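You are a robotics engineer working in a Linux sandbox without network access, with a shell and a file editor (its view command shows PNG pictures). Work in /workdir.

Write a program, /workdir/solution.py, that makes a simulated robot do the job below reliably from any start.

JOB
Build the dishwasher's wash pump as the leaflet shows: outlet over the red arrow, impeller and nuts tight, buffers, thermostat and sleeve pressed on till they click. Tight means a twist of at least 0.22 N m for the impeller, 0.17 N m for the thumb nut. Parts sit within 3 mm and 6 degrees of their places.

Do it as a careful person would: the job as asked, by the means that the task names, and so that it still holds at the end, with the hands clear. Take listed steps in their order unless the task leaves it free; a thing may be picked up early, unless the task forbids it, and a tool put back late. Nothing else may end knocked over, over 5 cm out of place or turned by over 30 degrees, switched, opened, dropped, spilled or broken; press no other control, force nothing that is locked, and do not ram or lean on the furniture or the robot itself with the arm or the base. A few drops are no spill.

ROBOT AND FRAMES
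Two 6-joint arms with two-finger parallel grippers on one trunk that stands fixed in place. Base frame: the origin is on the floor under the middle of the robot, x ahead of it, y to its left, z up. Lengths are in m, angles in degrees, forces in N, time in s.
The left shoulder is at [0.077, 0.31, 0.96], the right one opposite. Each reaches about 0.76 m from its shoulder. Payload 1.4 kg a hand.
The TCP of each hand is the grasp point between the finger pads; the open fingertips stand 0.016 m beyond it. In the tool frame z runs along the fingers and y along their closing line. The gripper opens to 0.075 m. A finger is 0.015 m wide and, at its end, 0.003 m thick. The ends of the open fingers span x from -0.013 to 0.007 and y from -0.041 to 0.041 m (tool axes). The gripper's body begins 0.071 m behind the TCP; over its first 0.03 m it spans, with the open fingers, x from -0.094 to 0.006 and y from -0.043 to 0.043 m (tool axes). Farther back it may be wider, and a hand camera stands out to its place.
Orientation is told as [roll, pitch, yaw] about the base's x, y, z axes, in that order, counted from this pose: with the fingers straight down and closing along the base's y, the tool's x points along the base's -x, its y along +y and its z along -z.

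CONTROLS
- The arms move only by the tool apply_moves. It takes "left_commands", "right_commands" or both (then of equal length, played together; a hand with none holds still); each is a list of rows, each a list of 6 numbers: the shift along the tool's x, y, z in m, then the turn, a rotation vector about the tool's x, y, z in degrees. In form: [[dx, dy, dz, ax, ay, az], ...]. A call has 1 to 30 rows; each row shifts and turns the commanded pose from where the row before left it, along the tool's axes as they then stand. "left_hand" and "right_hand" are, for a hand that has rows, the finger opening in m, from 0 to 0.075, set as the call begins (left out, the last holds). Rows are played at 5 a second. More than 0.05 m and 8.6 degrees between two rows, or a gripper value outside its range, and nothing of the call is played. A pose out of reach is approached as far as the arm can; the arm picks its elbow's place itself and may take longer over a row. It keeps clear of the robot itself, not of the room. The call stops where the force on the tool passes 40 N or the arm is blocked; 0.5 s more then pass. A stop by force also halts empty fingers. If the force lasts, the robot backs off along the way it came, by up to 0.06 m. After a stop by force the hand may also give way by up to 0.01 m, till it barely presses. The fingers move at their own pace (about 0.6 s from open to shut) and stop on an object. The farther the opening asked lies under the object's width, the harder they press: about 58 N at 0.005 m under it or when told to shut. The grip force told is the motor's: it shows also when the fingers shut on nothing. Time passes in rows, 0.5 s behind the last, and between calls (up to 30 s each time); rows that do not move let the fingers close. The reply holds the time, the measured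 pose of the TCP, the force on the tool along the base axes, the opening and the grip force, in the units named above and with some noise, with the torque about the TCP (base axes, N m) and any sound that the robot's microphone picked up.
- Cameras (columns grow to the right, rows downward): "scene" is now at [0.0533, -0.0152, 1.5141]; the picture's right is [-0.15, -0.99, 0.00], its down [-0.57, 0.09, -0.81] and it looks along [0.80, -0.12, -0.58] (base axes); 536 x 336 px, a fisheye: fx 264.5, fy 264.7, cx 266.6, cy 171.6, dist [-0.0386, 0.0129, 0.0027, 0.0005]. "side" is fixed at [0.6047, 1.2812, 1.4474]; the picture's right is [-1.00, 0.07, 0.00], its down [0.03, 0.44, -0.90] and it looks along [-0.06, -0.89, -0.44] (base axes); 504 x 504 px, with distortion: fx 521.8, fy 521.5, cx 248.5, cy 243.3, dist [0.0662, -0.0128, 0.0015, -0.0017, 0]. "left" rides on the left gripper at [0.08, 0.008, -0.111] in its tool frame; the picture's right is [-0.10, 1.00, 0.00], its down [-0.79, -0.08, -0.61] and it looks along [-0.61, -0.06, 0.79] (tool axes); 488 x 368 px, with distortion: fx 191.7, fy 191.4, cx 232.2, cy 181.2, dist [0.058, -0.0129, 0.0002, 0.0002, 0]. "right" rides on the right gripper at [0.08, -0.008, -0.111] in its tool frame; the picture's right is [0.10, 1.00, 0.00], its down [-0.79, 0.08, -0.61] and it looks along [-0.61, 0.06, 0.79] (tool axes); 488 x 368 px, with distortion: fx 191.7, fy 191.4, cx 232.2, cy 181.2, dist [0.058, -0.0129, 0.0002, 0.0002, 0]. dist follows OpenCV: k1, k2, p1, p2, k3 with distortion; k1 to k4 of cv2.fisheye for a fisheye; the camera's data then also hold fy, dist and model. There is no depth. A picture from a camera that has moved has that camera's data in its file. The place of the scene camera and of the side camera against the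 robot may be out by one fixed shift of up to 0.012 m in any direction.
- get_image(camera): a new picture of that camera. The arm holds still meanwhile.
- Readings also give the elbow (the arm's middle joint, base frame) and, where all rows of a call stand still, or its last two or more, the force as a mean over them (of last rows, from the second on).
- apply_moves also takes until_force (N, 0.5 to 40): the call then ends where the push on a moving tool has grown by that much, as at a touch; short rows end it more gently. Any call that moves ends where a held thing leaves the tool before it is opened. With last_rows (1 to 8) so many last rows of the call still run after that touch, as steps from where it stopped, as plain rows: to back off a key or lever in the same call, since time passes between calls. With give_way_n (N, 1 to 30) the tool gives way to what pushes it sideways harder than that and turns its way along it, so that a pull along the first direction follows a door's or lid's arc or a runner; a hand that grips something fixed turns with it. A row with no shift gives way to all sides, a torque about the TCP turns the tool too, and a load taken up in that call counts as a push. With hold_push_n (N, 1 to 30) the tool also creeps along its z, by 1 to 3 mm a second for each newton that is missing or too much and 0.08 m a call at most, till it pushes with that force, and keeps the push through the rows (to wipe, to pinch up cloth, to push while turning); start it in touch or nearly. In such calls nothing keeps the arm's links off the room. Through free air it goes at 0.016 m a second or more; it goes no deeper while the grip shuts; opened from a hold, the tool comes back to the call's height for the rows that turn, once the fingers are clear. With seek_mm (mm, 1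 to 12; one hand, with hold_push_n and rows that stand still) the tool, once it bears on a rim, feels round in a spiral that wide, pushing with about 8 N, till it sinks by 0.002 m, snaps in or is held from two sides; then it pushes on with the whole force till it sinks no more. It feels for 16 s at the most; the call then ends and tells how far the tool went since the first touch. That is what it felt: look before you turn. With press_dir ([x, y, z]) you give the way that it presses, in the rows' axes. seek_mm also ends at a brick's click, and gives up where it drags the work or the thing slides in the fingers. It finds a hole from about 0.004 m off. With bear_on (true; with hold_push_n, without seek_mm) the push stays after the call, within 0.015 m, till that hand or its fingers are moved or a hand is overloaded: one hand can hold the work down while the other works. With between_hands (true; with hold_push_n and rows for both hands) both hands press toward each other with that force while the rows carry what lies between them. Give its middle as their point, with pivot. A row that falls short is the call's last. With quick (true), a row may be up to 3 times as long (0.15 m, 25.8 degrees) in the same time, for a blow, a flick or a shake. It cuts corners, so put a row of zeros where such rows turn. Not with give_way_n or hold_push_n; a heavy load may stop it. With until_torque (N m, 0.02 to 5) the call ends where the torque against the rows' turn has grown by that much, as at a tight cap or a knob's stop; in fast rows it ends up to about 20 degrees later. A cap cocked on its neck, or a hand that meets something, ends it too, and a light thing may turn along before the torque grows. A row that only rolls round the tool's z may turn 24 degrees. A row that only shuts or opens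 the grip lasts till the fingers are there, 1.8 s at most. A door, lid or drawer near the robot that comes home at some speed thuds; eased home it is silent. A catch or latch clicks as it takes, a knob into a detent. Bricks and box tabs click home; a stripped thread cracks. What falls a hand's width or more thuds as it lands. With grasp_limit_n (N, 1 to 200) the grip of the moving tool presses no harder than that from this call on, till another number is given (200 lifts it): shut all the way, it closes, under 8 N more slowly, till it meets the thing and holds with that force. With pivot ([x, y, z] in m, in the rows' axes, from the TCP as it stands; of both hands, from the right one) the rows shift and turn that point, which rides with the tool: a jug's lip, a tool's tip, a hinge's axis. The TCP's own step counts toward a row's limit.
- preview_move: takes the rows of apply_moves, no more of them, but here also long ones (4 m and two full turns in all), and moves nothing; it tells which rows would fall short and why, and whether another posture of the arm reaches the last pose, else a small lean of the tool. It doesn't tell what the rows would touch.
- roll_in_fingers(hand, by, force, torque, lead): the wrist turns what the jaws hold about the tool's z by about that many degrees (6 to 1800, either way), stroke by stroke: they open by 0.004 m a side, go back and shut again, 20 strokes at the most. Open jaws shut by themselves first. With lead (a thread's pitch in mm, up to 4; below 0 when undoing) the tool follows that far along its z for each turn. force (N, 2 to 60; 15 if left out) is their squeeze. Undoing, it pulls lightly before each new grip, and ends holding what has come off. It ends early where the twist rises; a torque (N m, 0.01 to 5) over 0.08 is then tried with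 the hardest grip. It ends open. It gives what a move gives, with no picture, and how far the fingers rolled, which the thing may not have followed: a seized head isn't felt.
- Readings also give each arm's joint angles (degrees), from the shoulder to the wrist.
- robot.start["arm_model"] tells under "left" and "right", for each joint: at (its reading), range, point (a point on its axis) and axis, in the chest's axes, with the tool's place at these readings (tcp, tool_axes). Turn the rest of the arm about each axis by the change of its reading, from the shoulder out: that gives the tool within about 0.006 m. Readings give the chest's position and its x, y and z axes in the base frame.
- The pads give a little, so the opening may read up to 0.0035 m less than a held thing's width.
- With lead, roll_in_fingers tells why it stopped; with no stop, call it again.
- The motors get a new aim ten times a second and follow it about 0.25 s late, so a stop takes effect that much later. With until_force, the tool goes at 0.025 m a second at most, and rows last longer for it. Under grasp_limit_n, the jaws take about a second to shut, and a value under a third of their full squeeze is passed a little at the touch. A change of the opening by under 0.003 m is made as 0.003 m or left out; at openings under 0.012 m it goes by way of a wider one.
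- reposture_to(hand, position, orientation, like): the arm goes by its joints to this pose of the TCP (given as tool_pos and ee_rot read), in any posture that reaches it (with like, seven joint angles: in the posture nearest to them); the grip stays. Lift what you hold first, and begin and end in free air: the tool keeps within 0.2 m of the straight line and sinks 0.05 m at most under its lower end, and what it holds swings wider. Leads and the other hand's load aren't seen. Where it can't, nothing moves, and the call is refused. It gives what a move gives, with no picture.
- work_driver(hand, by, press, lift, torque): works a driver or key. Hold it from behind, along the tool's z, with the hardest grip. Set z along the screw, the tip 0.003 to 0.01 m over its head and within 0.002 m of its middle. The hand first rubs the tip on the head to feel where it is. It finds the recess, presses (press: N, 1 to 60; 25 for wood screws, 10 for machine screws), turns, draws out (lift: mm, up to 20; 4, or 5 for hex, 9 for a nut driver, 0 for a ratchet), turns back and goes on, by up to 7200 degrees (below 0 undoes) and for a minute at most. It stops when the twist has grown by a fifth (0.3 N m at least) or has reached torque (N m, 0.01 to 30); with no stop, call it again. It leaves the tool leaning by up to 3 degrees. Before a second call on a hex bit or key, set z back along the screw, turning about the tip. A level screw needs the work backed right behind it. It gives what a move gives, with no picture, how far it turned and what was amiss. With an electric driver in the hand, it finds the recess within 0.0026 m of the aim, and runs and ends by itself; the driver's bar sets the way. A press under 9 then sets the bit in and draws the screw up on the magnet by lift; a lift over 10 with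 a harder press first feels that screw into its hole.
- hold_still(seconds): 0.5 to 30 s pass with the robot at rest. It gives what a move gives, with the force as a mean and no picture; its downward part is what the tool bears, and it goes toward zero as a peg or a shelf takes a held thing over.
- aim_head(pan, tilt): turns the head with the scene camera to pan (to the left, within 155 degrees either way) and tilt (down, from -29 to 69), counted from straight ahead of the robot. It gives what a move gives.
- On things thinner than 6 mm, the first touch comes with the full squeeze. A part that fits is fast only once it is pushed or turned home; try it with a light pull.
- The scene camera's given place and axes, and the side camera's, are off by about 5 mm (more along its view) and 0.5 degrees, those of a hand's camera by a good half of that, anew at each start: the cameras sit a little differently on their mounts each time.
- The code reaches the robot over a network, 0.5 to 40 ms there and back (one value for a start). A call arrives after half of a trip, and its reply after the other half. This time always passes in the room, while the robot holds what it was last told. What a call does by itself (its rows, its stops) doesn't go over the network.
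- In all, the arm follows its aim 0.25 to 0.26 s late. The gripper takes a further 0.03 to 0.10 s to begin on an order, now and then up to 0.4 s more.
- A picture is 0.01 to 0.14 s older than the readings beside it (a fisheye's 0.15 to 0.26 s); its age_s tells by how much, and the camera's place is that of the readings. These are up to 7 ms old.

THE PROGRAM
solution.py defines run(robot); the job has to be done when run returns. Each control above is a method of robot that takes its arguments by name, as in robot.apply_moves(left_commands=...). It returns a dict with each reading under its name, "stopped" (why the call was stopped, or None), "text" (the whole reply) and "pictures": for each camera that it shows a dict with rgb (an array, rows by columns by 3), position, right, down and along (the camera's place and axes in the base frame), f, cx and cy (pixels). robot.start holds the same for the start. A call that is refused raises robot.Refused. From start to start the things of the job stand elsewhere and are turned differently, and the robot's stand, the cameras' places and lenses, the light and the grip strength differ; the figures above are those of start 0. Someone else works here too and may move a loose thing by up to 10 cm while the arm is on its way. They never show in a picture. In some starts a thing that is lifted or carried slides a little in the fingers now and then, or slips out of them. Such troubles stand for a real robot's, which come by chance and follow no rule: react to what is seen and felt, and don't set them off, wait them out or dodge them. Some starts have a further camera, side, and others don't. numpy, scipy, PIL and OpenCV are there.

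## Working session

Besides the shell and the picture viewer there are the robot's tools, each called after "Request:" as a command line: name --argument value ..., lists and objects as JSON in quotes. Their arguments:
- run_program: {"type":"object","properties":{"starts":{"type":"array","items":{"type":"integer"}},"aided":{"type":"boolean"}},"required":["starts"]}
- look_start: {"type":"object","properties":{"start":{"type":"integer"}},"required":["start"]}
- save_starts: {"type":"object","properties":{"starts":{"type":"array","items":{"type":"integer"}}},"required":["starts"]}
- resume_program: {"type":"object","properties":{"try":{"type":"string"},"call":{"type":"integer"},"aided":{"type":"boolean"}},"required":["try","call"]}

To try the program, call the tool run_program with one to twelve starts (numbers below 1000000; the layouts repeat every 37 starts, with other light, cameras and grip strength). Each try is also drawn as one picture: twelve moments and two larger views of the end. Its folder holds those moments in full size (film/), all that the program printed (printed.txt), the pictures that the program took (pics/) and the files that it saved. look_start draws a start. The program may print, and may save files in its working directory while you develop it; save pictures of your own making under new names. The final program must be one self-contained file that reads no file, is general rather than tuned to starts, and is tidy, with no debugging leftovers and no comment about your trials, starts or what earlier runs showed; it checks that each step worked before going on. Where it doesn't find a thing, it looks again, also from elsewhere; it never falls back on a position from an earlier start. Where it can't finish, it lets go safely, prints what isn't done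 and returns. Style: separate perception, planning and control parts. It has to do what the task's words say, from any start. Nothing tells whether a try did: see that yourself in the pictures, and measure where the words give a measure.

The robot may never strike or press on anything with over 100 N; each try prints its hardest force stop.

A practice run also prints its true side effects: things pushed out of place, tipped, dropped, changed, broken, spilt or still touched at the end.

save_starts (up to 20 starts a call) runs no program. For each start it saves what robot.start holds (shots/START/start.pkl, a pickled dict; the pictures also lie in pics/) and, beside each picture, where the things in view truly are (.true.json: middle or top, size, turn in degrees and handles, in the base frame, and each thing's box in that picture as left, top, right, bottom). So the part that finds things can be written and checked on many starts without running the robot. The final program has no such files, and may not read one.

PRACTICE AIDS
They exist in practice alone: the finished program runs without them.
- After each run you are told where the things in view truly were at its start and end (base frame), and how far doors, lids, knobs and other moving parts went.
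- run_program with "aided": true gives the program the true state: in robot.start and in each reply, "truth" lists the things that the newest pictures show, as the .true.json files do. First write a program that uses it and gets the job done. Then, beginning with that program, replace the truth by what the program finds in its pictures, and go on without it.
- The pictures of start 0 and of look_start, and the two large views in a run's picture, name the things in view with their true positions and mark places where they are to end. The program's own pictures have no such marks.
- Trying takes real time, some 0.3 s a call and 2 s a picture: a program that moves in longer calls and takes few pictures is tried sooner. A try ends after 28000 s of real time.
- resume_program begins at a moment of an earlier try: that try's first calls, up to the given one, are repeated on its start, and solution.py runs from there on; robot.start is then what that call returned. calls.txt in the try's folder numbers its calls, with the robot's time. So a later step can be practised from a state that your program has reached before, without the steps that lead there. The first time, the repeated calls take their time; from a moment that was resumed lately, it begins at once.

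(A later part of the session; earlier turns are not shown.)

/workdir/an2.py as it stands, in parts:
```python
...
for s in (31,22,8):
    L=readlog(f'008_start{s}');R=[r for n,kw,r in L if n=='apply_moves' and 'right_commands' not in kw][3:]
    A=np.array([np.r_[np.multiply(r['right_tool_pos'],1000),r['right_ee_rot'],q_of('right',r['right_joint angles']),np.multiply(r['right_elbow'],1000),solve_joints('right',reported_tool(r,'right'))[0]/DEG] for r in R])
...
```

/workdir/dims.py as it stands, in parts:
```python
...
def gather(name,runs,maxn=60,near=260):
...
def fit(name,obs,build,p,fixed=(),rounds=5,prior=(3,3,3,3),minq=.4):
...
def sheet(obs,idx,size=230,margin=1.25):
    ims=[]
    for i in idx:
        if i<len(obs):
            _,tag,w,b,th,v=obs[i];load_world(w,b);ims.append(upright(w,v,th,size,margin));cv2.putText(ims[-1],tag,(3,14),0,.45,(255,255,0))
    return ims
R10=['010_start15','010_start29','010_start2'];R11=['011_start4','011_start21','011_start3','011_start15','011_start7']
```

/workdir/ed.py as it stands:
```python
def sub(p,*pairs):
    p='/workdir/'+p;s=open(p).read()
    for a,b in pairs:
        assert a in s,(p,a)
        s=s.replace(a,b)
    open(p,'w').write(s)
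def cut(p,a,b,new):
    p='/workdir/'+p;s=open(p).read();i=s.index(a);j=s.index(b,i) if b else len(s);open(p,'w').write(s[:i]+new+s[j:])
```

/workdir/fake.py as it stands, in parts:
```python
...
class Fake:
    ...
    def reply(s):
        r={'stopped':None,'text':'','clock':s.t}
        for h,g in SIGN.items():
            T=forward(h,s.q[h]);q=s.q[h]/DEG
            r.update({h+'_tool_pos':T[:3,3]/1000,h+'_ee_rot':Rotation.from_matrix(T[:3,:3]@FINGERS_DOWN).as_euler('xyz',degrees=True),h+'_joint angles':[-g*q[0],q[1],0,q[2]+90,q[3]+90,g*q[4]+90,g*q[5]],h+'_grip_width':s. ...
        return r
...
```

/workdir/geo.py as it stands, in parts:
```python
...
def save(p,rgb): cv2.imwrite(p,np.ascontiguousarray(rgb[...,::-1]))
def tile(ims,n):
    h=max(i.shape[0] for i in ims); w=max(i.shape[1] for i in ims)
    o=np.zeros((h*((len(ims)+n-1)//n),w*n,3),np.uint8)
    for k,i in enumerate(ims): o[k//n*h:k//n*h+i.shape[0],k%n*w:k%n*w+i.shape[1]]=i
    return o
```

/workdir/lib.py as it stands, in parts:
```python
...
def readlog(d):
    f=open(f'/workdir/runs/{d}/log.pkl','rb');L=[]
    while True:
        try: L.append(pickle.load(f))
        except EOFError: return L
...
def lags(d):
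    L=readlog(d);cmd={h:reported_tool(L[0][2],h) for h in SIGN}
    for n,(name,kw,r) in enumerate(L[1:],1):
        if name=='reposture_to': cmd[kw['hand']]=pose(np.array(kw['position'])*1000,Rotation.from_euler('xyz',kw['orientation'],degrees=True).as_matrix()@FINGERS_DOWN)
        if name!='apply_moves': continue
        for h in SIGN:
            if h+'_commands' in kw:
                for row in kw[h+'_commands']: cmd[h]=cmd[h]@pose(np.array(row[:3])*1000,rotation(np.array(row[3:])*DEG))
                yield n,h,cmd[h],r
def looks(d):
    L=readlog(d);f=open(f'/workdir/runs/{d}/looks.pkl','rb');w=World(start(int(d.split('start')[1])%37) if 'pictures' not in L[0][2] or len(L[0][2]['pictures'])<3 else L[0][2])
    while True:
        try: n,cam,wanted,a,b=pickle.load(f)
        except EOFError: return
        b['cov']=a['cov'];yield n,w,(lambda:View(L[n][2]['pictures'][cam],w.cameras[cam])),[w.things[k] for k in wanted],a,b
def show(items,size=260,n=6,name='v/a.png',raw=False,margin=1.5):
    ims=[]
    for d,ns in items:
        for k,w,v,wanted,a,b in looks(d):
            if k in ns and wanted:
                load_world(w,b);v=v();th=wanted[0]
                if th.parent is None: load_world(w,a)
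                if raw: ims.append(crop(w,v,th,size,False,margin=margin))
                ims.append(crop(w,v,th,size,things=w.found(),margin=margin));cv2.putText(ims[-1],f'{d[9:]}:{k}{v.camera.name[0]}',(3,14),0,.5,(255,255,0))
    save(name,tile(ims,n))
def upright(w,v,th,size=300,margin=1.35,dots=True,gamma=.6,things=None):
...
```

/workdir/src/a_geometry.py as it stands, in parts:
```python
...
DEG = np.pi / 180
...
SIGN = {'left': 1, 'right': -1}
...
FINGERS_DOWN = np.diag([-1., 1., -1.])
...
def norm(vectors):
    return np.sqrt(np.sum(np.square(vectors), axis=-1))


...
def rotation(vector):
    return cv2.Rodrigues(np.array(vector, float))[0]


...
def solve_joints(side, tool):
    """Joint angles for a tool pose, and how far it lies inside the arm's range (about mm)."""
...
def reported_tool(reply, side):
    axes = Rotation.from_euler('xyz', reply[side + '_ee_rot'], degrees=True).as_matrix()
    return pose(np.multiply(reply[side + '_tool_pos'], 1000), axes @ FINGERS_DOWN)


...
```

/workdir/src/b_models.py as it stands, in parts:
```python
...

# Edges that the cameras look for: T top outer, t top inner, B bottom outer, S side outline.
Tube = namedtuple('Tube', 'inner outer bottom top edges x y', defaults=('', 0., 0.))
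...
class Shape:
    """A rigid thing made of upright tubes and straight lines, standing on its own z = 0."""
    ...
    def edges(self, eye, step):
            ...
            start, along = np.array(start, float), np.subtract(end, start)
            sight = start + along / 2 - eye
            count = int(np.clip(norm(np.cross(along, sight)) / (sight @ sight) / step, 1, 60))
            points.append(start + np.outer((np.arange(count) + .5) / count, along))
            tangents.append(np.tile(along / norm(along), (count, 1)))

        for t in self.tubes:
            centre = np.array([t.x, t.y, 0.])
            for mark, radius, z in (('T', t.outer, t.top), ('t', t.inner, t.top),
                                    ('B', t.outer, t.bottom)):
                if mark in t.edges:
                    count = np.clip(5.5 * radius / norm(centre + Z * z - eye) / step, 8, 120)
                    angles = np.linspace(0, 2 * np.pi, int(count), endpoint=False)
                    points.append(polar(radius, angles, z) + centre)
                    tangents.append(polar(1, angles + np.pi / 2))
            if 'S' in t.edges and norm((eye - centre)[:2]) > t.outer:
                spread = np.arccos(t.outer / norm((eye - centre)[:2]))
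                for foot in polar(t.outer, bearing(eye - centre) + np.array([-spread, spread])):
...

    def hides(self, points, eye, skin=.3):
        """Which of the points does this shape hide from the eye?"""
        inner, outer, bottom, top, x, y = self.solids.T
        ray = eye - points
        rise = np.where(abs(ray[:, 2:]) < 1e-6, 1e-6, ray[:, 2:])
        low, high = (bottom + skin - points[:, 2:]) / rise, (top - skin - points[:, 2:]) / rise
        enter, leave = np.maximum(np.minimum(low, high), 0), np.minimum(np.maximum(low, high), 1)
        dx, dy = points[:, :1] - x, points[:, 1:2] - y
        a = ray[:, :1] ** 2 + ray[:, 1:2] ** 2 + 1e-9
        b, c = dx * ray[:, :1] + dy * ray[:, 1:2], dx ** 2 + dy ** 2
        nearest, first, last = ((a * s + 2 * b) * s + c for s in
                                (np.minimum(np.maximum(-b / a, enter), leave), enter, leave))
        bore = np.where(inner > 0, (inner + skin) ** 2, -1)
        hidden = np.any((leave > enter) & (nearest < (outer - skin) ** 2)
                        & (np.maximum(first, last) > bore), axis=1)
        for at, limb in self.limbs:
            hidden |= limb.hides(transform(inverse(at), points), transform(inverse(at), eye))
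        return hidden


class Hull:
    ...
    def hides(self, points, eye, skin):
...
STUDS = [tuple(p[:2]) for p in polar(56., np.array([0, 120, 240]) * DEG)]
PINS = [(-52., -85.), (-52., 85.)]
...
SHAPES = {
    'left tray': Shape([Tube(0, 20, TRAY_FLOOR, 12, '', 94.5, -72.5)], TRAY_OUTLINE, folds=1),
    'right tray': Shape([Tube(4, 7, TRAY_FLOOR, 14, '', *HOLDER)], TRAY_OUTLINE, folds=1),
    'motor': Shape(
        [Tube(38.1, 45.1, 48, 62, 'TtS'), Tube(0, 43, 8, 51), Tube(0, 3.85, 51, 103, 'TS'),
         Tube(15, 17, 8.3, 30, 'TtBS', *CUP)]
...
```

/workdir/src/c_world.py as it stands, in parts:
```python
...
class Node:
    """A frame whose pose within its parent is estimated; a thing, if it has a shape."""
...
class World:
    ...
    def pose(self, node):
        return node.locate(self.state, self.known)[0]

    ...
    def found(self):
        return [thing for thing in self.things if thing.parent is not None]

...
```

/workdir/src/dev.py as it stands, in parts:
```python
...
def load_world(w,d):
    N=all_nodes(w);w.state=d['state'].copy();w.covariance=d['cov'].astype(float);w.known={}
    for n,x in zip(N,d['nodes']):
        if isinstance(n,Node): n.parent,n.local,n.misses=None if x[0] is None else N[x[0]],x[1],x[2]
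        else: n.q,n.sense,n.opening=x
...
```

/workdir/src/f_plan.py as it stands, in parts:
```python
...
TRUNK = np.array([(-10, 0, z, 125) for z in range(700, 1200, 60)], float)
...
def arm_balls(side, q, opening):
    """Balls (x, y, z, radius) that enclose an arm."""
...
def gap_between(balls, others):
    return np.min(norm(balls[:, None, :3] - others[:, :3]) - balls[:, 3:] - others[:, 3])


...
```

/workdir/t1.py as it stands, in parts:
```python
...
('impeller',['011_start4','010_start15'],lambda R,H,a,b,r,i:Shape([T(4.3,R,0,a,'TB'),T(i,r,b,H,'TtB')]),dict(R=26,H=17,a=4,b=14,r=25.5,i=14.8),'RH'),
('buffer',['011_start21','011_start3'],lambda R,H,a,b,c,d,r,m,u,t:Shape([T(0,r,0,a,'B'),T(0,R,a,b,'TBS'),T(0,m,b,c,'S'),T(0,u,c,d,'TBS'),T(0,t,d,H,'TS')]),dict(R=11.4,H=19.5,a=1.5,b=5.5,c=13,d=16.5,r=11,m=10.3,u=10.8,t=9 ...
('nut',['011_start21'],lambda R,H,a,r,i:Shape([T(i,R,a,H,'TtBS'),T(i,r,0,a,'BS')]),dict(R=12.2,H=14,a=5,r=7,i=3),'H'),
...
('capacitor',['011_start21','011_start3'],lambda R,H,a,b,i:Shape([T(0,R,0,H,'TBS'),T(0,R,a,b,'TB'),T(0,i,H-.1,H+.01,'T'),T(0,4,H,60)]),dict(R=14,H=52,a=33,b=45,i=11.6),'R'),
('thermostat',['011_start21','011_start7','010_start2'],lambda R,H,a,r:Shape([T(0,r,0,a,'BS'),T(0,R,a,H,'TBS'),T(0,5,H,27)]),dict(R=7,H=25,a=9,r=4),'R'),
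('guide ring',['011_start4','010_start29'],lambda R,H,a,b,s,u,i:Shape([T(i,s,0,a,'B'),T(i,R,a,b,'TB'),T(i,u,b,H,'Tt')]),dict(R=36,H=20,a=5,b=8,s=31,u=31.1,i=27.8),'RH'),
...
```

```bash
cd /workdir; export OMP_NUM_THREADS=1 OPENBLAS_NUM_THREADS=1; python - <<'E'
from lib import *
def rows(d,N):
    L=readlog(d);cmd={h:reported_tool(L[0][2],h) for h in SIGN}
    for n,(name,kw,r) in enumerate(L[1:],1):
        if name=='reposture_to': cmd[kw['hand']]=pose(np.array(kw['position'])*1000,Rotation.from_euler('xyz',kw['orientation'],degrees=True).as_matrix()@FINGERS_DOWN)
        if name!='apply_moves': continue
        m=len(kw.get('left_commands',kw.get('right_commands')))
        for i in range(m):
            for h in SIGN:
                if h+'_commands' in kw: row=kw[h+'_commands'][i];cmd[h]=cmd[h]@pose(np.array(row[:3])*1000,rotation(np.array(row[3:])*DEG))
            if n in N:
                B={h:arm_balls(h,solve_joints(h,cmd[h])[0],r[h+'_grip_width']*1000) for h in SIGN}
                G=norm(B['left'][:,None,:3]-B['right'][:,:3])-B['left'][:,3:]-B['right'][:,3]
                print(n,i+1,'arms',round(G.min()),np.unravel_index(G.argmin(),G.shape),'trunk',[round(gap_between(B[h][5:],TRUNK)) for h in SIGN],cmd['left'][:3,3].round(),cmd['right'][:3,3].round())
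        if n in N: print(r['text'][-420:]);print(B['right'][[8,11,12,13,14]].round())
rows('011_start3',(122,123));rows('011_start7',(293,))
E
```

```text
122 1 arms 433 (np.int64(17), np.int64(17)) trunk [229, 266] [529. 117. 865.] [ 579. -435.  817.]
122 2 arms 432 (np.int64(17), np.int64(17)) trunk [229, 260] [529. 117. 865.] [ 578. -435.  834.]
122 3 arms 426 (np.int64(17), np.int64(17)) trunk [229, 245] [529. 117. 865.] [ 578. -429.  876.]
122 4 arms 428 (np.int64(17), np.int64(17)) trunk [229, 235] [529. 117. 865.] [ 577. -430.  917.]
122 5 arms 431 (np.int64(17), np.int64(16)) trunk [229, 228] [529. 117. 865.] [ 575. -429.  959.]
122 6 arms 437 (np.int64(17), np.int64(16)) trunk [229, 225] [529. 117. 865.] [ 573. -428. 1000.]
122 7 arms 443 (np.int64(17), np.int64(16)) trunk [229, 232] [529. 117. 865.] [ 574. -428. 1024.]
122 8 arms 455 (np.int64(17), np.int64(16)) trunk [229, 241] [529. 117. 865.] [ 574. -428. 1065.]
122 9 arms 461 (np.int64(17), np.int64(16)) trunk [229, 250] [529. 117. 865.] [ 573. -427. 1086.]
122 10 arms 463 (np.int64(17), np.int64(16)) trunk [229, 254] [529. 117. 865.] [ 573. -427. 1091.]
122 11 arms 453 (np.int64(17), np.int64(16)) trunk [229, 244] [529. 117. 865.] [ 570. -412. 1102.]
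122 12 arms 429 (np.int64(17), np.int64(16)) trunk [229, 237] [529. 117. 865.] [ 573. -385. 1101.]
122 13 arms 393 (np.int64(17), np.int64(16)) trunk [229, 226] [529. 117. 865.] [ 576. -344. 1100.]
122 14 arms 357 (np.int64(17), np.int64(16)) trunk [229, 214] [529. 117. 865.] [ 576. -304. 1100.]
122 15 arms 323 (np.int64(17), np.int64(16)) trunk [229, 202] [529. 117. 865.] [ 572. -263. 1099.]
122 16 arms 291 (np.int64(17), np.int64(16)) trunk [229, 189] [529. 117. 865.] [ 566. -224. 1099.]
122 17 arms 259 (np.int64(17), np.int64(19)) trunk [229, 176] [529. 117. 865.] [ 556. -185. 1099.]
122 18 arms 226 (np.int64(17), np.int64(19)) trunk [229, 162] [529. 117. 865.] [ 543. -147. 1099.]
122 19 arms 196 (np.int64(17), np.int64(19)) trunk [229, 149] [529. 117. 865.] [ 528. -110. 1099.]
122 20 arms 171 (np.int64(17), np.int64(19)) trunk [229, 135] [529. 117. 865.] [ 510.  -75. 1100.]
122 21 arms 153 (np.int64(17), np.int64(19)) trunk [229, 121] [529. 117. 865.] [ 489.  -42. 1100.]
122 22 arms 132 (np.int64(10), np.int64(17)) trunk [229, 107] [529. 117. 865.] [ 467.  -10. 1101.]
122 23 arms 113 (np.int64(9), np.int64(17)) trunk [229, 94] [529. 117. 865.] [ 441.   20. 1102.]
122 24 arms 98 (np.int64(8), np.int64(17)) trunk [229, 80] [529. 117. 865.] [ 414.   47. 1103.]
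122 25 arms 82 (np.int64(8), np.int64(18)) trunk [229, 63] [529. 117. 865.] [ 385.   72. 1104.]
122 26 arms 74 (np.int64(7), np.int64(18)) trunk [229, 55] [529. 117. 865.] [ 370.   84. 1105.]
122 27 arms 72 (np.int64(7), np.int64(18)) trunk [229, 53] [529. 117. 865.] [ 366.   87. 1105.]
122 28 arms 64 (np.int64(7), np.int64(18)) trunk [229, 54] [529. 117. 865.] [ 369.   92. 1093.]
122 29 arms 40 (np.int64(7), np.int64(17)) trunk [229, 52] [529. 117. 865.] [ 372.   97. 1052.]
122 30 arms 26 (np.int64(7), np.int64(17)) trunk [229, 51] [529. 117. 865.] [ 374.  100. 1023.]
, 2.5]
right_torque: [-0.07, 0.03, 0.02]
right_grip_width: 0.0194
right_finger_force: 31.3
right_joint angles: [57.8, 27.3, 0.0, 69.4, 44.7, 116.5, 31.0]
right_elbow: [0.135, -0.181, 1.195]
right joints allow a turn about the tool's z of: [80.0, -10.0]
chest position: [0.0, -0.0001, 0.9599]
chest axes: [[1.0, 0.0, 0.0], [0.0, 1.0, 0.0], [0.0, 0.0, 1.0]]
head pan, tilt: [0.0, 62.1]
stops so far: 1, the hardest at 42 N
[[ 200.  -76. 1212.   44.]
 [ 266.   30. 1228.   44.]
 [ 291.   69. 1170.   44.]
 [ 322.   80. 1138.   42.]
 [ 236.   55. 1041.   30.]]
123 1 arms 18 (np.int64(7), np.int64(17)) trunk [229, 50] [529. 117. 865.] [376. 103. 994.]
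123 2 arms 25 (np.int64(7), np.int64(17)) trunk [229, 50] [529. 117. 865.] [379. 107. 953.]
123 3 arms 46 (np.int64(7), np.int64(17)) trunk [229, 50] [529. 117. 865.] [381. 112. 912.]
123 4 arms 34 (np.int64(21), np.int64(21)) trunk [229, 50] [529. 117. 865.] [384. 116. 871.]
123 5 arms 36 (np.int64(21), np.int64(21)) trunk [229, 50] [529. 117. 865.] [386. 120. 830.]
123 6 arms 43 (np.int64(21), np.int64(21)) trunk [229, 50] [529. 117. 865.] [387. 122. 809.]
123 7 arms 45 (np.int64(21), np.int64(21)) trunk [229, 51] [529. 117. 865.] [388. 122. 803.]
16.5, 31.1]
right_elbow: [0.1361, -0.1791, 1.1939]
right hand out of reach, approached as far as the arm can: row 2 (row 2: the arm would meet the other arm; short by 0.027 m and 0.0 degrees)
right joints allow a turn about the tool's z of: [80.0, 0.0]
chest position: [0.0, -0.0001, 0.9599]
chest axes: [[1.0, 0.0, 0.0], [0.0, 1.0, 0.0], [0.0, 0.0, 1.0]]
head pan, tilt: [0.0, 62.1]
stops so far: 1, the hardest at 42 N
[[ 225.  -35. 1079.   44.]
 [ 281.   55. 1010.   44.]
 [ 305.   94.  952.   44.]
 [ 337.  104.  919.   42.]
 [ 250.   77.  823.   30.]]
293 1 arms 81 (np.int64(2), np.int64(11)) trunk [183, -22] [454.  33. 943.] [334.  74. 839.]
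293 2 arms 85 (np.int64(1), np.int64(11)) trunk [183, -22] [454.  33. 943.] [333.  70. 829.]
293 3 arms 85 (np.int64(1), np.int64(11)) trunk [183, -22] [454.  33. 943.] [333.  70. 829.]
293 4 arms 85 (np.int64(1), np.int64(11)) trunk [183, -22] [454.  33. 943.] [333.  70. 829.]
, 0.0, 82.9, 41.0, 159.1, -91.3]
right_elbow: [0.1201, -0.0761, 1.1181]
right hand out of reach, approached as far as the arm can: row 1 (row 1: the arm would meet the robot's body; short by 0.01 m and 1.0 degrees)
right joints allow a turn about the tool's z of: [220.0, -20.0]
chest position: [-0.0001, -0.0001, 0.9601]
chest axes: [[1.0, 0.0, 0.0], [0.0, 1.0, -0.0001], [0.0, 0.0001, 1.0]]
head pan, tilt: [0.0, 62.0]
[[ 150.   29. 1025.   44.]
 [ 176.  125.  947.   44.]
 [ 174.  118.  874.   44.]
 [ 212.  105.  851.   42.]
 [ 281.  100.  963.   30.]]
```

```bash
cd /workdir; export OMP_NUM_THREADS=1 OPENBLAS_NUM_THREADS=1; cat >> lib.py <<'E'
def spot(w,v,base,p,half=14,size=240,dots=False,gamma=.6):
    th=Node.__new__(Node);th.name='x';th.parent=base;th.local=pose(np.subtract(p,(0,0,half/2)));th.slots=w.floor.slots;th.shape=Shape([Tube(0,half*.86,0,half)])
    return upright(w,v,th,size,1,dots,gamma,w.found())
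def spots(items,p,half=14,size=240,n=6,dots=False,name='v/a.png'):
    ims=[]
    for d,ns in items:
        for k,w,v,wanted,a,b in looks(d):
            if k in ns:
                load_world(w,b);v=v()
                for o in {False,dots}: ims.append(spot(w,v,w.motor,p,half,size,o))
                cv2.putText(ims[-1],f'{d[9:]}:{k}{v.camera.name[0]}',(3,14),0,.5,(255,255,0))
    if name: save(name,tile(ims,n))
    return ims
E
grep -E "look" runs/011_start15/notes.txt | awk '{print $1,$4,$5,$6}' | tr '\n' ';' | cut -c1-1800; python - <<'E'
from lib import *
ims=spots([('011_start15',(51,52,54,55,148,149,151,161,162,164,168,169))],(0,0,100),20,240,name=None)
ims+=spots([('011_start3',(79,80,82,83))],(*PINS[0],18),16,240,name=None)+spots([('011_start3',(91,92))],(*PINS[0],18),18,240,name=None)
save('v/a.png',tile(ims,6))
E
```

```text
8 left {} ;9 right {} ;11 right {motor:0.61} ;13 right {motor:0.64} ;38 right {motor:0.63} ;40 left {slinger:0.57} ;42 left {slinger:0.51} ;48 left {slinger:0.09} ;51 left {slinger:0.15 motor:0.57};52 right {slinger:0.47 motor:-1.00};54 right {slinger:0.40} ;55 left {slinger:0.15} ;60 left {slinger:0.17} ;64 left {slinger:0.09} ;65 right {slinger:0.15} ;67 left {slinger:0.10} ;68 right {slinger:0.14} ;71 left {slinger:0.14} ;72 right {slinger:-1.00} ;74 left {slinger:0.14} ;76 left {seal plate:0.46};78 left {seal plate:0.43};86 left {seal plate:0.40};88 left {seal plate:0.33;89 right {seal plate:0.35;91 right {seal plate:0.36};92 left {seal plate:0.33};99 left {seal plate:0.40};100 right {seal plate:0.45};103 left {seal plate:0.49};104 right {seal plate:0.49};106 left {seal plate:0.46};108 left {seal seat:0.73};110 left {seal seat:0.62};114 left {seal seat:0.43};116 left {seal seat:0.31;117 right {seal seat:0.79;119 right {seal seat:0.67};120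 left {seal seat:0.19};125 left {seal seat:0.20};128 left {seal seat:0.20};129 right {seal seat:-1.00};131 left {seal seat:0.17};132 right {seal seat:-1.00};135 left {seal seat:0.58};136 right {seal seat:0.49};138 left {seal seat:0.59};140 left {spring seal:0.82};142 left {spring seal:0.82};146 left {spring seal:0.84};148 left {spring seal:0.57;149 right {spring seal:0.29;151 right {spring seal:0.26};152 left {spring seal:0.59};157 left {spring seal:0.54};161 left {spring seal:0.22};162 right {spring seal:-1.00};164 left {spring seal:0.25};165 right {spring seal:-1.00};168 left {spring seal:0.42};169 right {spring seal:0.36};171 left {spring seal:0.68};
```

View /workdir/v/a.png

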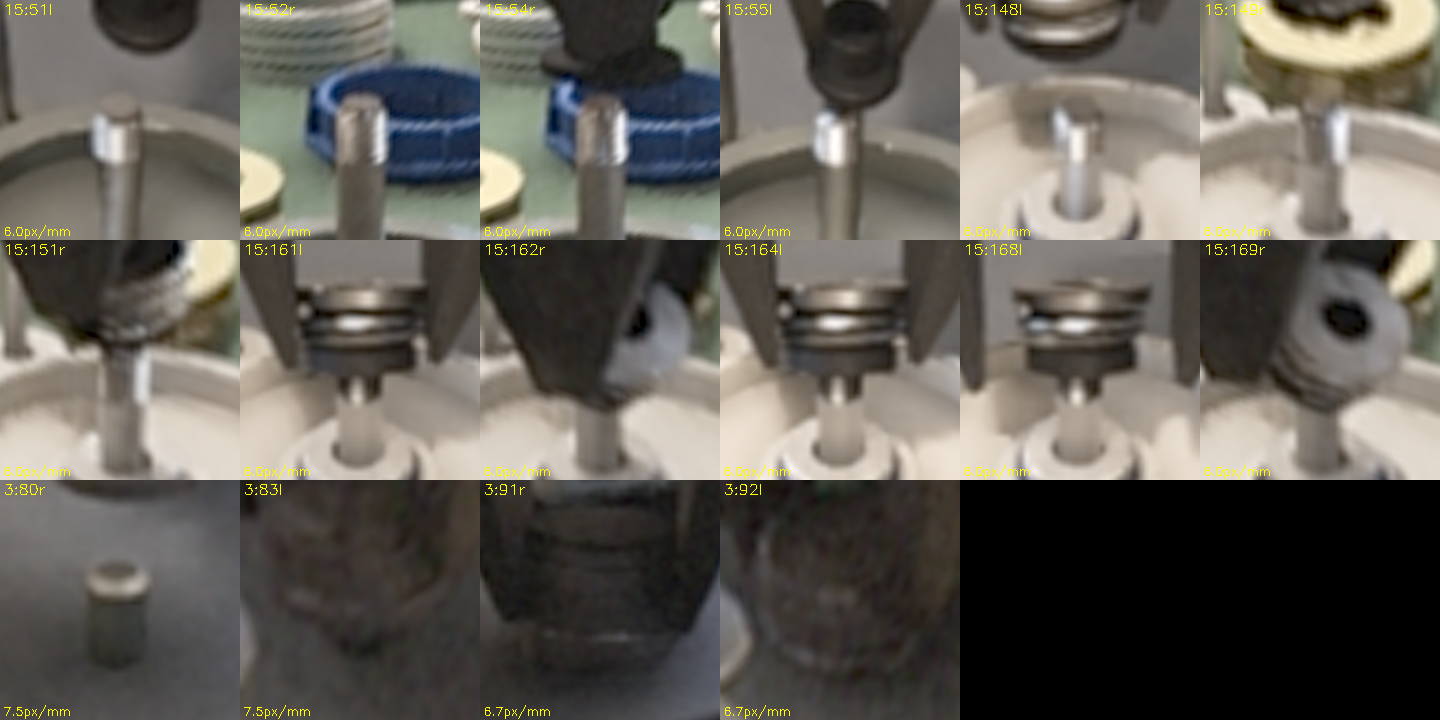

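```bash
cd /workdir; export OMP_NUM_THREADS=1 OPENBLAS_NUM_THREADS=1; python - <<'E'
from ed import *
sub('src/b_models.py',("""            for mark, radius, z in (('T', t.outer, t.top), ('t', t.inner, t.top),
                                    ('B', t.outer, t.bottom)):""","""            for mark, radius, z in (('T', t.outer, t.top - BEVEL), ('t', t.inner, t.top - BEVEL),
                                    ('B', t.outer, t.bottom + BEVEL)):"""),
("# Edges that the cameras","BEVEL = .2\n# Edges that the cameras"),("def hides(self, points, eye, skin=.3):","def hides(self, points, eye, skin=.35):"))
E
cat > t1.py <<'E'
from dims import *
T=Tube;ims=[];RA=R10+R11
def housing(R,H,b,a,ni,no,nh,si,so,sh,sx,li,lo,l0,l1,oz,orr,oe,oa):
    return Shape([T(0,b,0,a,'BS'),T(0,R,a,H,'TB'),T(ni,no,H,nh,'TtBS'),T(si,so,H,sh,'TtBS',sx,0)]+[T(li,lo,l0,l1,'TtB',*s) for s in STUDS],folds=1,limbs=[(pose(Z*oz,rotation(Z*oa*DEG)@rotation(Y*90*DEG)),Shape([T(0,orr,44,oe,'TS')]))])
def motor(ri,ro,rt,rb,sr,st,ci,co,ct,cx,cy,pr,pt,px,py,hr,lr,lt,tr,tt):
    return Shape([T(ri,ro,rb,rt,'TtS'),T(0,43,8,51),T(0,sr,51,st,'TS'),T(ci,co,8.3,ct,'TtBS',cx,cy)]+[t for s in(-1,1) for t in (T(0,pr,8.3,pt-2,'BS',px,s*py),T(0,hr,pt-2,pt,'TB',px,s*py))]+[T(0,lr,47.6,lt,'T',*s) for s in STUDS]+[T(0,tr,lt,tt,'TBS',*s) for s in STUDS],SHAPES['motor'].lines,folds=1)
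def plate(i,R,a,ri,ro,rh,hi,ho,hh,li,lo,lh):
    return Shape([T(i,R,0,a,'TtB'),T(ri,ro,a,rh,'TtB'),T(hi,ho,a,hh,'TtB')]+[T(li,lo,0,lh,'TtB',*s) for s in STUDS],folds=3)
jobs=[
('housing',['010_start29','011_start7'],housing,dict(R=45.5,H=47.5,b=44,a=44,ni=11.8,no=14.4,nh=74,si=4.7,so=7.1,sh=62.1,sx=-33.7,li=3.2,lo=9.5,l0=40.8,l1=47.8,oz=30,orr=12.5,oe=78,oa=-60),['nh']),
('motor',RA,motor,dict(ri=38.1,ro=45.1,rt=62,rb=48,sr=3.9,st=103,ci=15,co=17,ct=30,cx=40,cy=81,pr=3.6,pt=20.7,px=-52,py=85,hr=4.2,lr=9.5,lt=51.6,tr=2.45,tt=128),['rb']),
('seal plate',['010_start29','011_start7','011_start15','010_start15'],plate,dict(i=5,R=46.1,a=4.5,ri=37,ro=39.6,rh=14,hi=11.1,ho=14.8,hh=10.4,li=3.1,lo=9.5,lh=4.5),[]),
('gasket',['010_start29'],lambda i,o,z:Shape([T(i,o,z-.2,z+.2,'Tt'),T(41.2,44.7,0,4)]),dict(i=40.4,o=45.5,z=2),['o','z']),
('slinger',['010_start15','011_start15','011_start4'],lambda R,a,r,i,H:Shape([T(i,R,0,a,'TB'),T(i,r,a,H,'TtS')]),dict(R=12,a=3,r=7.7,i=4.5,H=9),['R']),
('sleeve',['011_start21'],lambda R,a,r,i,H:Shape([T(i,R,0,a,'TB'),T(i,r,a,H,'TtS')]),dict(R=23,a=4,r=17,i=15,H=40),['R']),
]
for name,runs,build,p,fx in jobs[int(sys.argv[1])::2]:
    obs=gather(name,runs,40 if name=='motor' else 22)
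    if name in('slinger','sleeve'): obs=[o for o in obs if load_world(o[2],o[3]) or o[4].parent is o[2].bench]
    fit(name,obs,build,p,fx,minq=.35,rounds=6);ims+=sheet(obs,(0,len(obs)//3,2*len(obs)//3,len(obs)-1),330,.8 if name in('motor',) else 1.)
save(f'v/d{sys.argv[1]}.png',tile(ims,4))
E
(python t1.py 0 > tmp/o0 2>&1 & python t1.py 1 > tmp/o1 2>&1; wait); cat tmp/o0 tmp/o1
```

```text
housing R=46.05±0.02 H=47.00±0.03 b=45.70±0.03 a=43.30±0.05 ni=12.06±0.03 no=14.52±0.02 si=4.96±0.05 so=6.86±0.03 sh=61.06±0.05 sx=-33.98±0.04 li=3.44±0.03 lo=9.37±0.02 l0=40.00±0.05 l1=47.68±0.03 oz=28.67±0.20 orr=13.24±0.06 oe=76.63±0.13 oa=-61.12±0.17
  q [0.56 0.57 0.61] 19 0B:0.68(799) 0S:0.70(637) 1B:0.52(924) 1T:0.60(1925) 2B:0.54(506) 2S:0.69(414) 2T:0.42(928) 2t:0.79(810) 3B:0.55(319) 3S:0.49(306) 3T:0.34(576) 3t:0.37(408) 4B:0.61(103) 4T:0.63(359) 4t:0.69(106) 5B:0.71(352) 5T:0.69(687) 5t:0.79(233) 6B:0.63(307) 6T:0.58(634) 6t:0.79(201) L:0.34(777)
seal plate i=5.10±0.05 R=46.10±0.02 a=4.59±0.02 ri=36.96±0.02 ro=40.00±0.02 rh=13.08±0.03 hi=11.00±0.03 ho=14.90±0.02 hh=10.15±0.03 li=3.24±0.02 lo=9.56±0.01 lh=4.40±0.03
  q [0.63 0.71 0.73] 22 0B:0.77(1063) 0T:0.77(1620) 0t:0.67(259) 1B:0.60(1175) 1T:0.68(2387) 1t:0.66(2353) 2B:0.52(628) 2T:0.57(1166) 2t:0.67(916) 3B:0.75(48) 3T:0.89(317) 3t:0.83(89) 4B:0.75(520) 4T:0.74(969) 4t:0.89(306) 5B:0.72(445) 5T:0.72(847) 5t:0.81(281)
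slinger a=0.40±0.24 r=7.37±0.10 i=4.35±0.13 H=8.26±0.27
  q [0.85 0.86 0.86] 2 0B:0.95(79) 0T:0.95(79) 1S:0.44(12) 1T:0.71(59) 1t:0.83(34)
motor ri=38.17±0.02 ro=44.96±0.01 rt=62.01±0.03 sr=3.96±0.01 st=102.65±0.04 ci=15.67±0.02 co=17.05±0.02 ct=29.06±0.04 cx=40.34±0.04 cy=81.91±0.02 pr=3.89±0.02 pt=20.57±0.06 px=-51.96±0.03 py=85.62±0.05 hr=3.94±0.02 lr=9.46±0.01 lt=51.70±0.03 tr=2.47±0.00 tt=128.10±0.03
  q [0.59 0.64 0.67] 40 0S:0.53(355) 0T:0.83(1464) 0t:0.70(1069) 10T:0.67(685) 11B:0.31(9) 11S:0.71(1730) 11T:0.50(152) 12B:0.36(228) 12S:0.71(3730) 12T:0.52(659) 13B:0.28(133) 13S:0.65(2654) 13T:0.47(257) 2S:0.64(1871) 2T:0.47(703) 3B:0.61(836) 3S:0.45(567) 3T:0.56(2051) 3t:0.51(1891) 4B:0.69(200) 4S:0.69(208) 5B:0.27(225) 5T:0.72(352) 6B:0.60(82) 6S:0.59(102) 7B:0.32(120) 7T:0.64(215) 8T:0.63(161) 9T:0.72(1347) L:0.66(3820)
gasket i=40.08±0.04
  q [0.67 0.75 0.82] 9 0T:0.74(490) 0t:0.75(677)
sleeve a=3.05±0.23 r=18.80±0.09 i=15.70±0.10 H=38.77±0.31
  q [0.67 0.67 0.67] 2 0B:0.95(89) 0T:0.72(117) 1S:0.57(68) 1T:0.56(168) 1t:0.65(143)
```

View /workdir/v/d0.png

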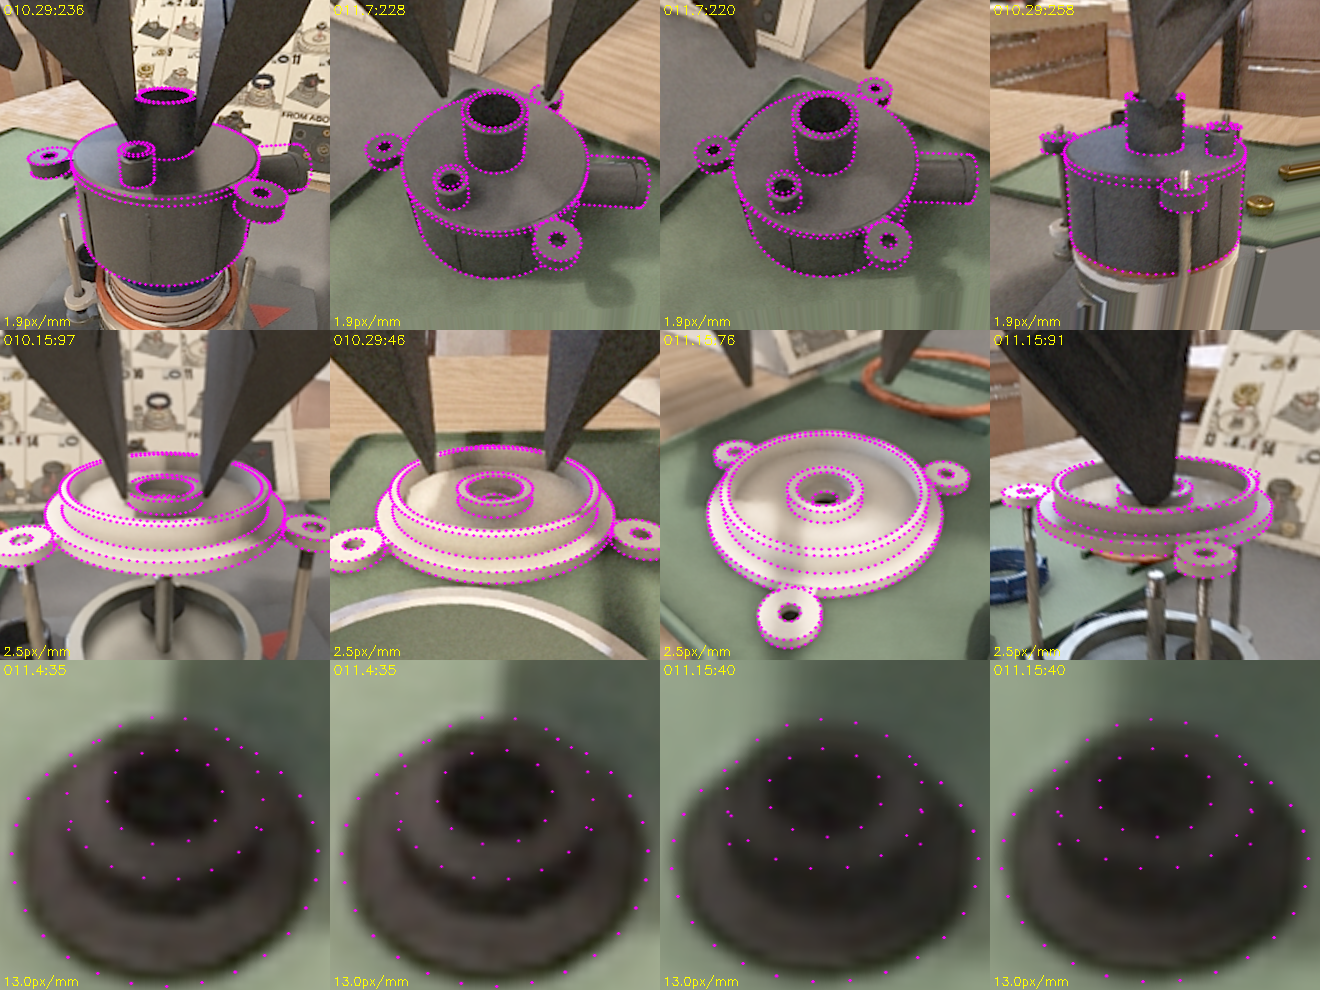

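View /workdir/v/d1.png

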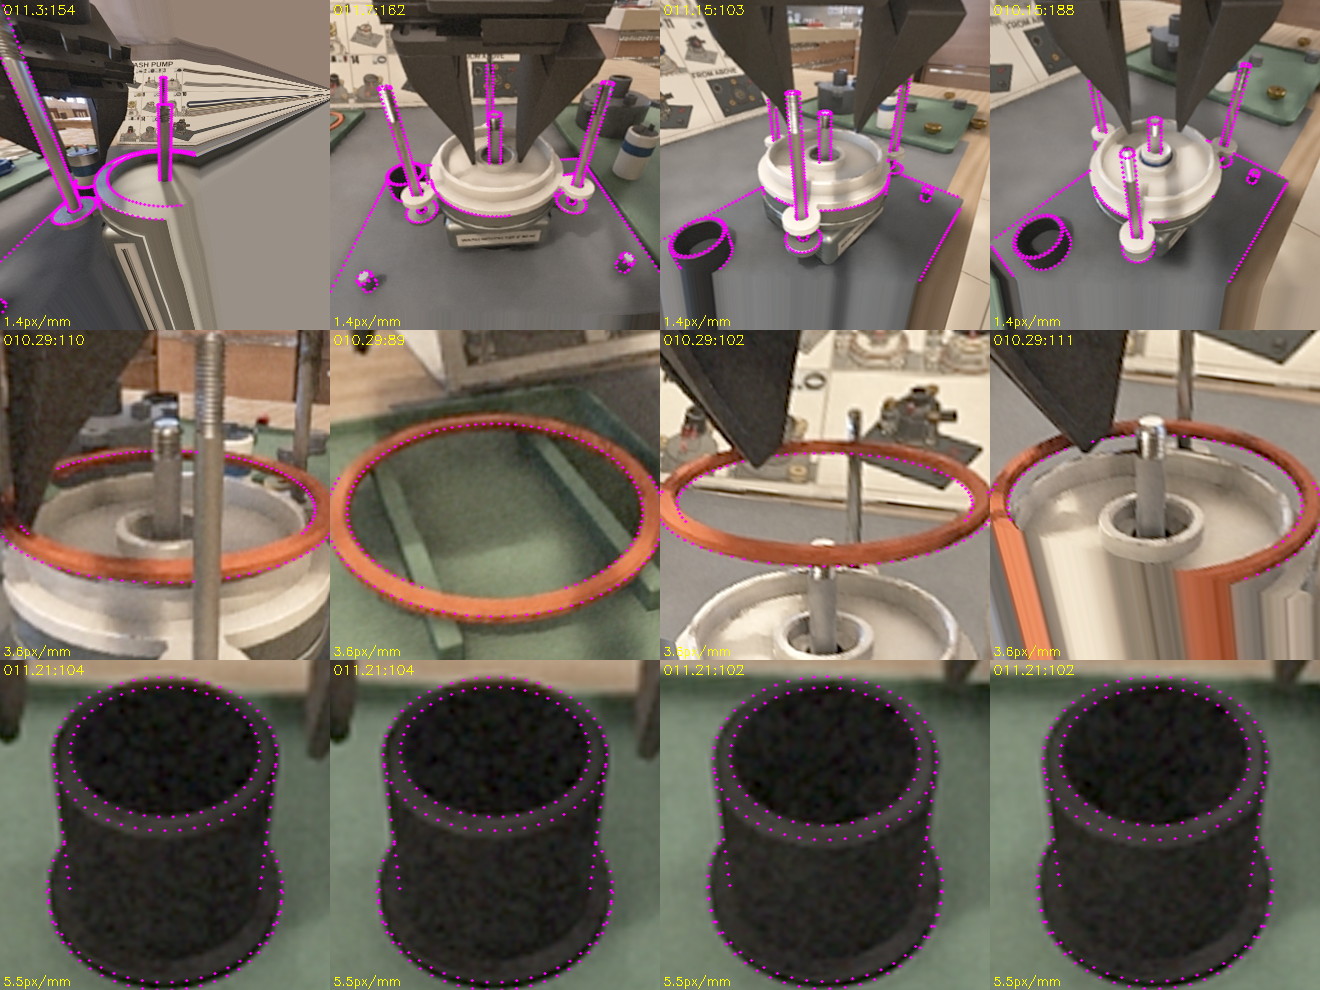

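```bash
cd /workdir; export OMP_NUM_THREADS=1 OPENBLAS_NUM_THREADS=1; awk '/STEP 8/{p=1} /STEP 9/{p=0} p' runs/010_start29/notes.txt | grep -v creep | tail -16 | cut -c1-120; python - <<'E'
from lib import *
ims=spots([('010_start29',(110,111,118,119,122,123,125,126,127,128))],(0,0,75),48,380,name=None)
save('v/a.png',tile(ims,4))
E
```

```text
 103  116.7 align 0.52 [-0.16  0.5 ] [-0.24 -0.06  0.  ] h 48.77 doubt 0.21
 104  118.5 lowered 32.77 [ -0.34   0.3  -33.6 ] [1.3, -0.1, 1.5]
 105  119.6 lowered 17.60 [ -1.17  -1.75 -17.33] [1.6, -1.0, 0.6]
 106  120.6 lowered 13 [  0.09   0.58 -13.85] [0.5, -0.5, 1.2]
 107  120.6 look right {gasket:0.50}
 108  120.6 look left {gasket:0.42}
 108  120.6 align 0.15 [ 0.07 -0.13] [-0.29  0.33 -0.  ] h 13.16 doubt 0.18
 109  122.1 lowered 9.50 [ -0.23   1.5  -10.9 ] [-1.7, 0.9, 1.3]
 110  122.1 look left {gasket:0.43}
 111  122.1 refit gasket 0.47 0.58
 111  122.1 look right {gasket:0.58}
 111  122.1 SEATED gasket [-0.18 -1.31 11.89] [ 0.14  0.12 -0.  ]
 114  124.8 look left {gasket:0.58}
 115  124.8 look right {gasket:0.59}
 117  126.6 look left {gasket:0.59}
 117  126.6 RESULT gasket [ 0.98 -0.83  6.53] [-1.01 -0.98 -0.  ] z 73.48
```

View /workdir/v/a.png

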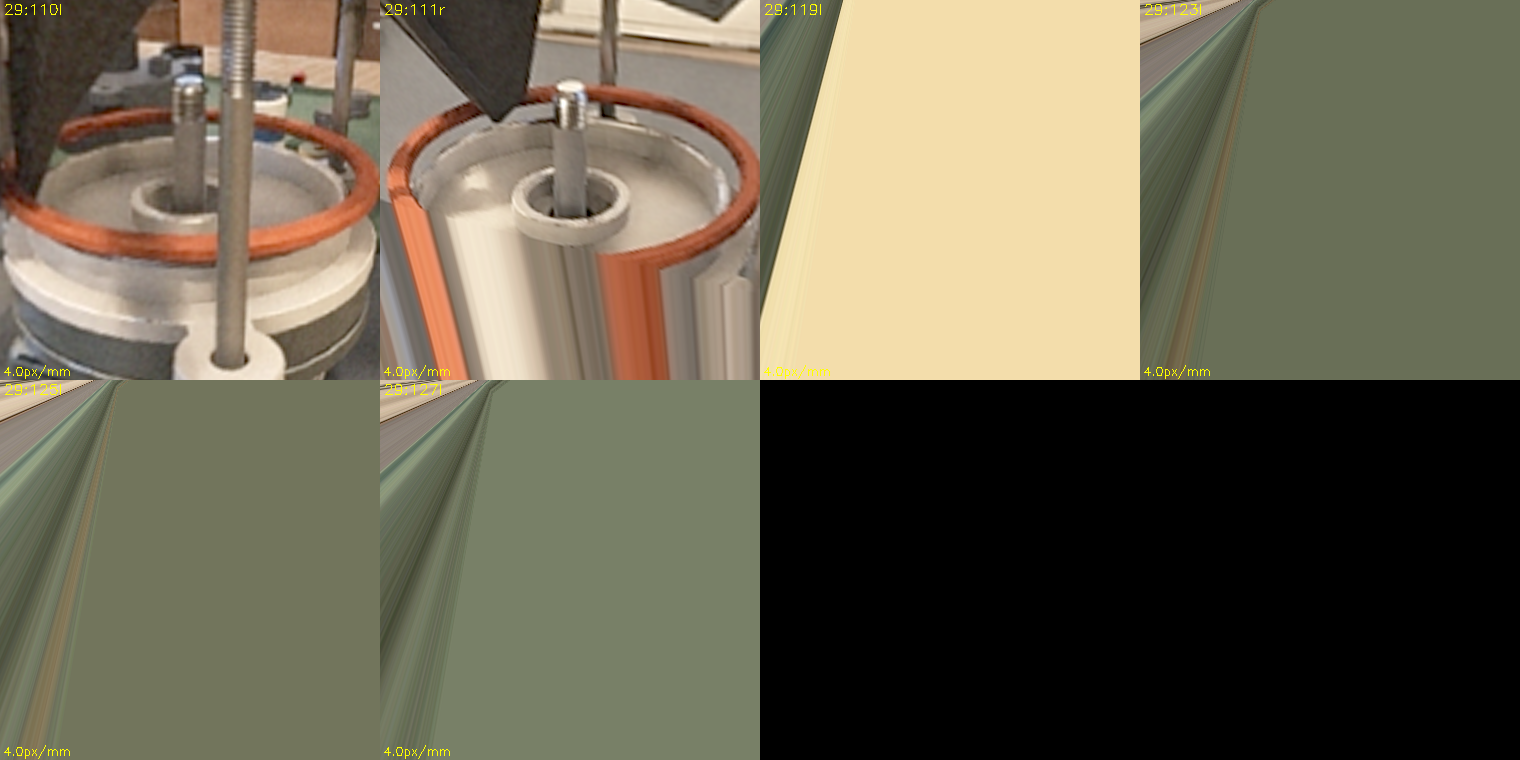

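```bash
cd /workdir; export OMP_NUM_THREADS=1 OPENBLAS_NUM_THREADS=1; grep -E "look" runs/010_start29/notes.txt | awk '$1>125 && $1<300 {printf "%s%s ",$1,substr($4,1,1)}'; python - <<'E'
from lib import *
ims=spots([('010_start29',(114,115,117,258))],(0,0,75),48,360,name=None)
save('v/a.png',tile(ims,4))
E
```

```text
127l 129l 134l 137l 138r 140r 141l 145r 146l 151l 156l 161l 168l 169r 172l 173r 175l 177l 179l 181l 183l 185l 189l 191l 192r 194r 195l 200l 205l 208l 209r 212l 213r 215l 218r 220r 227r 229r 230l 232l 233r 236r 240l 241r 246r 253r 254l 257r 258l 260r 
```

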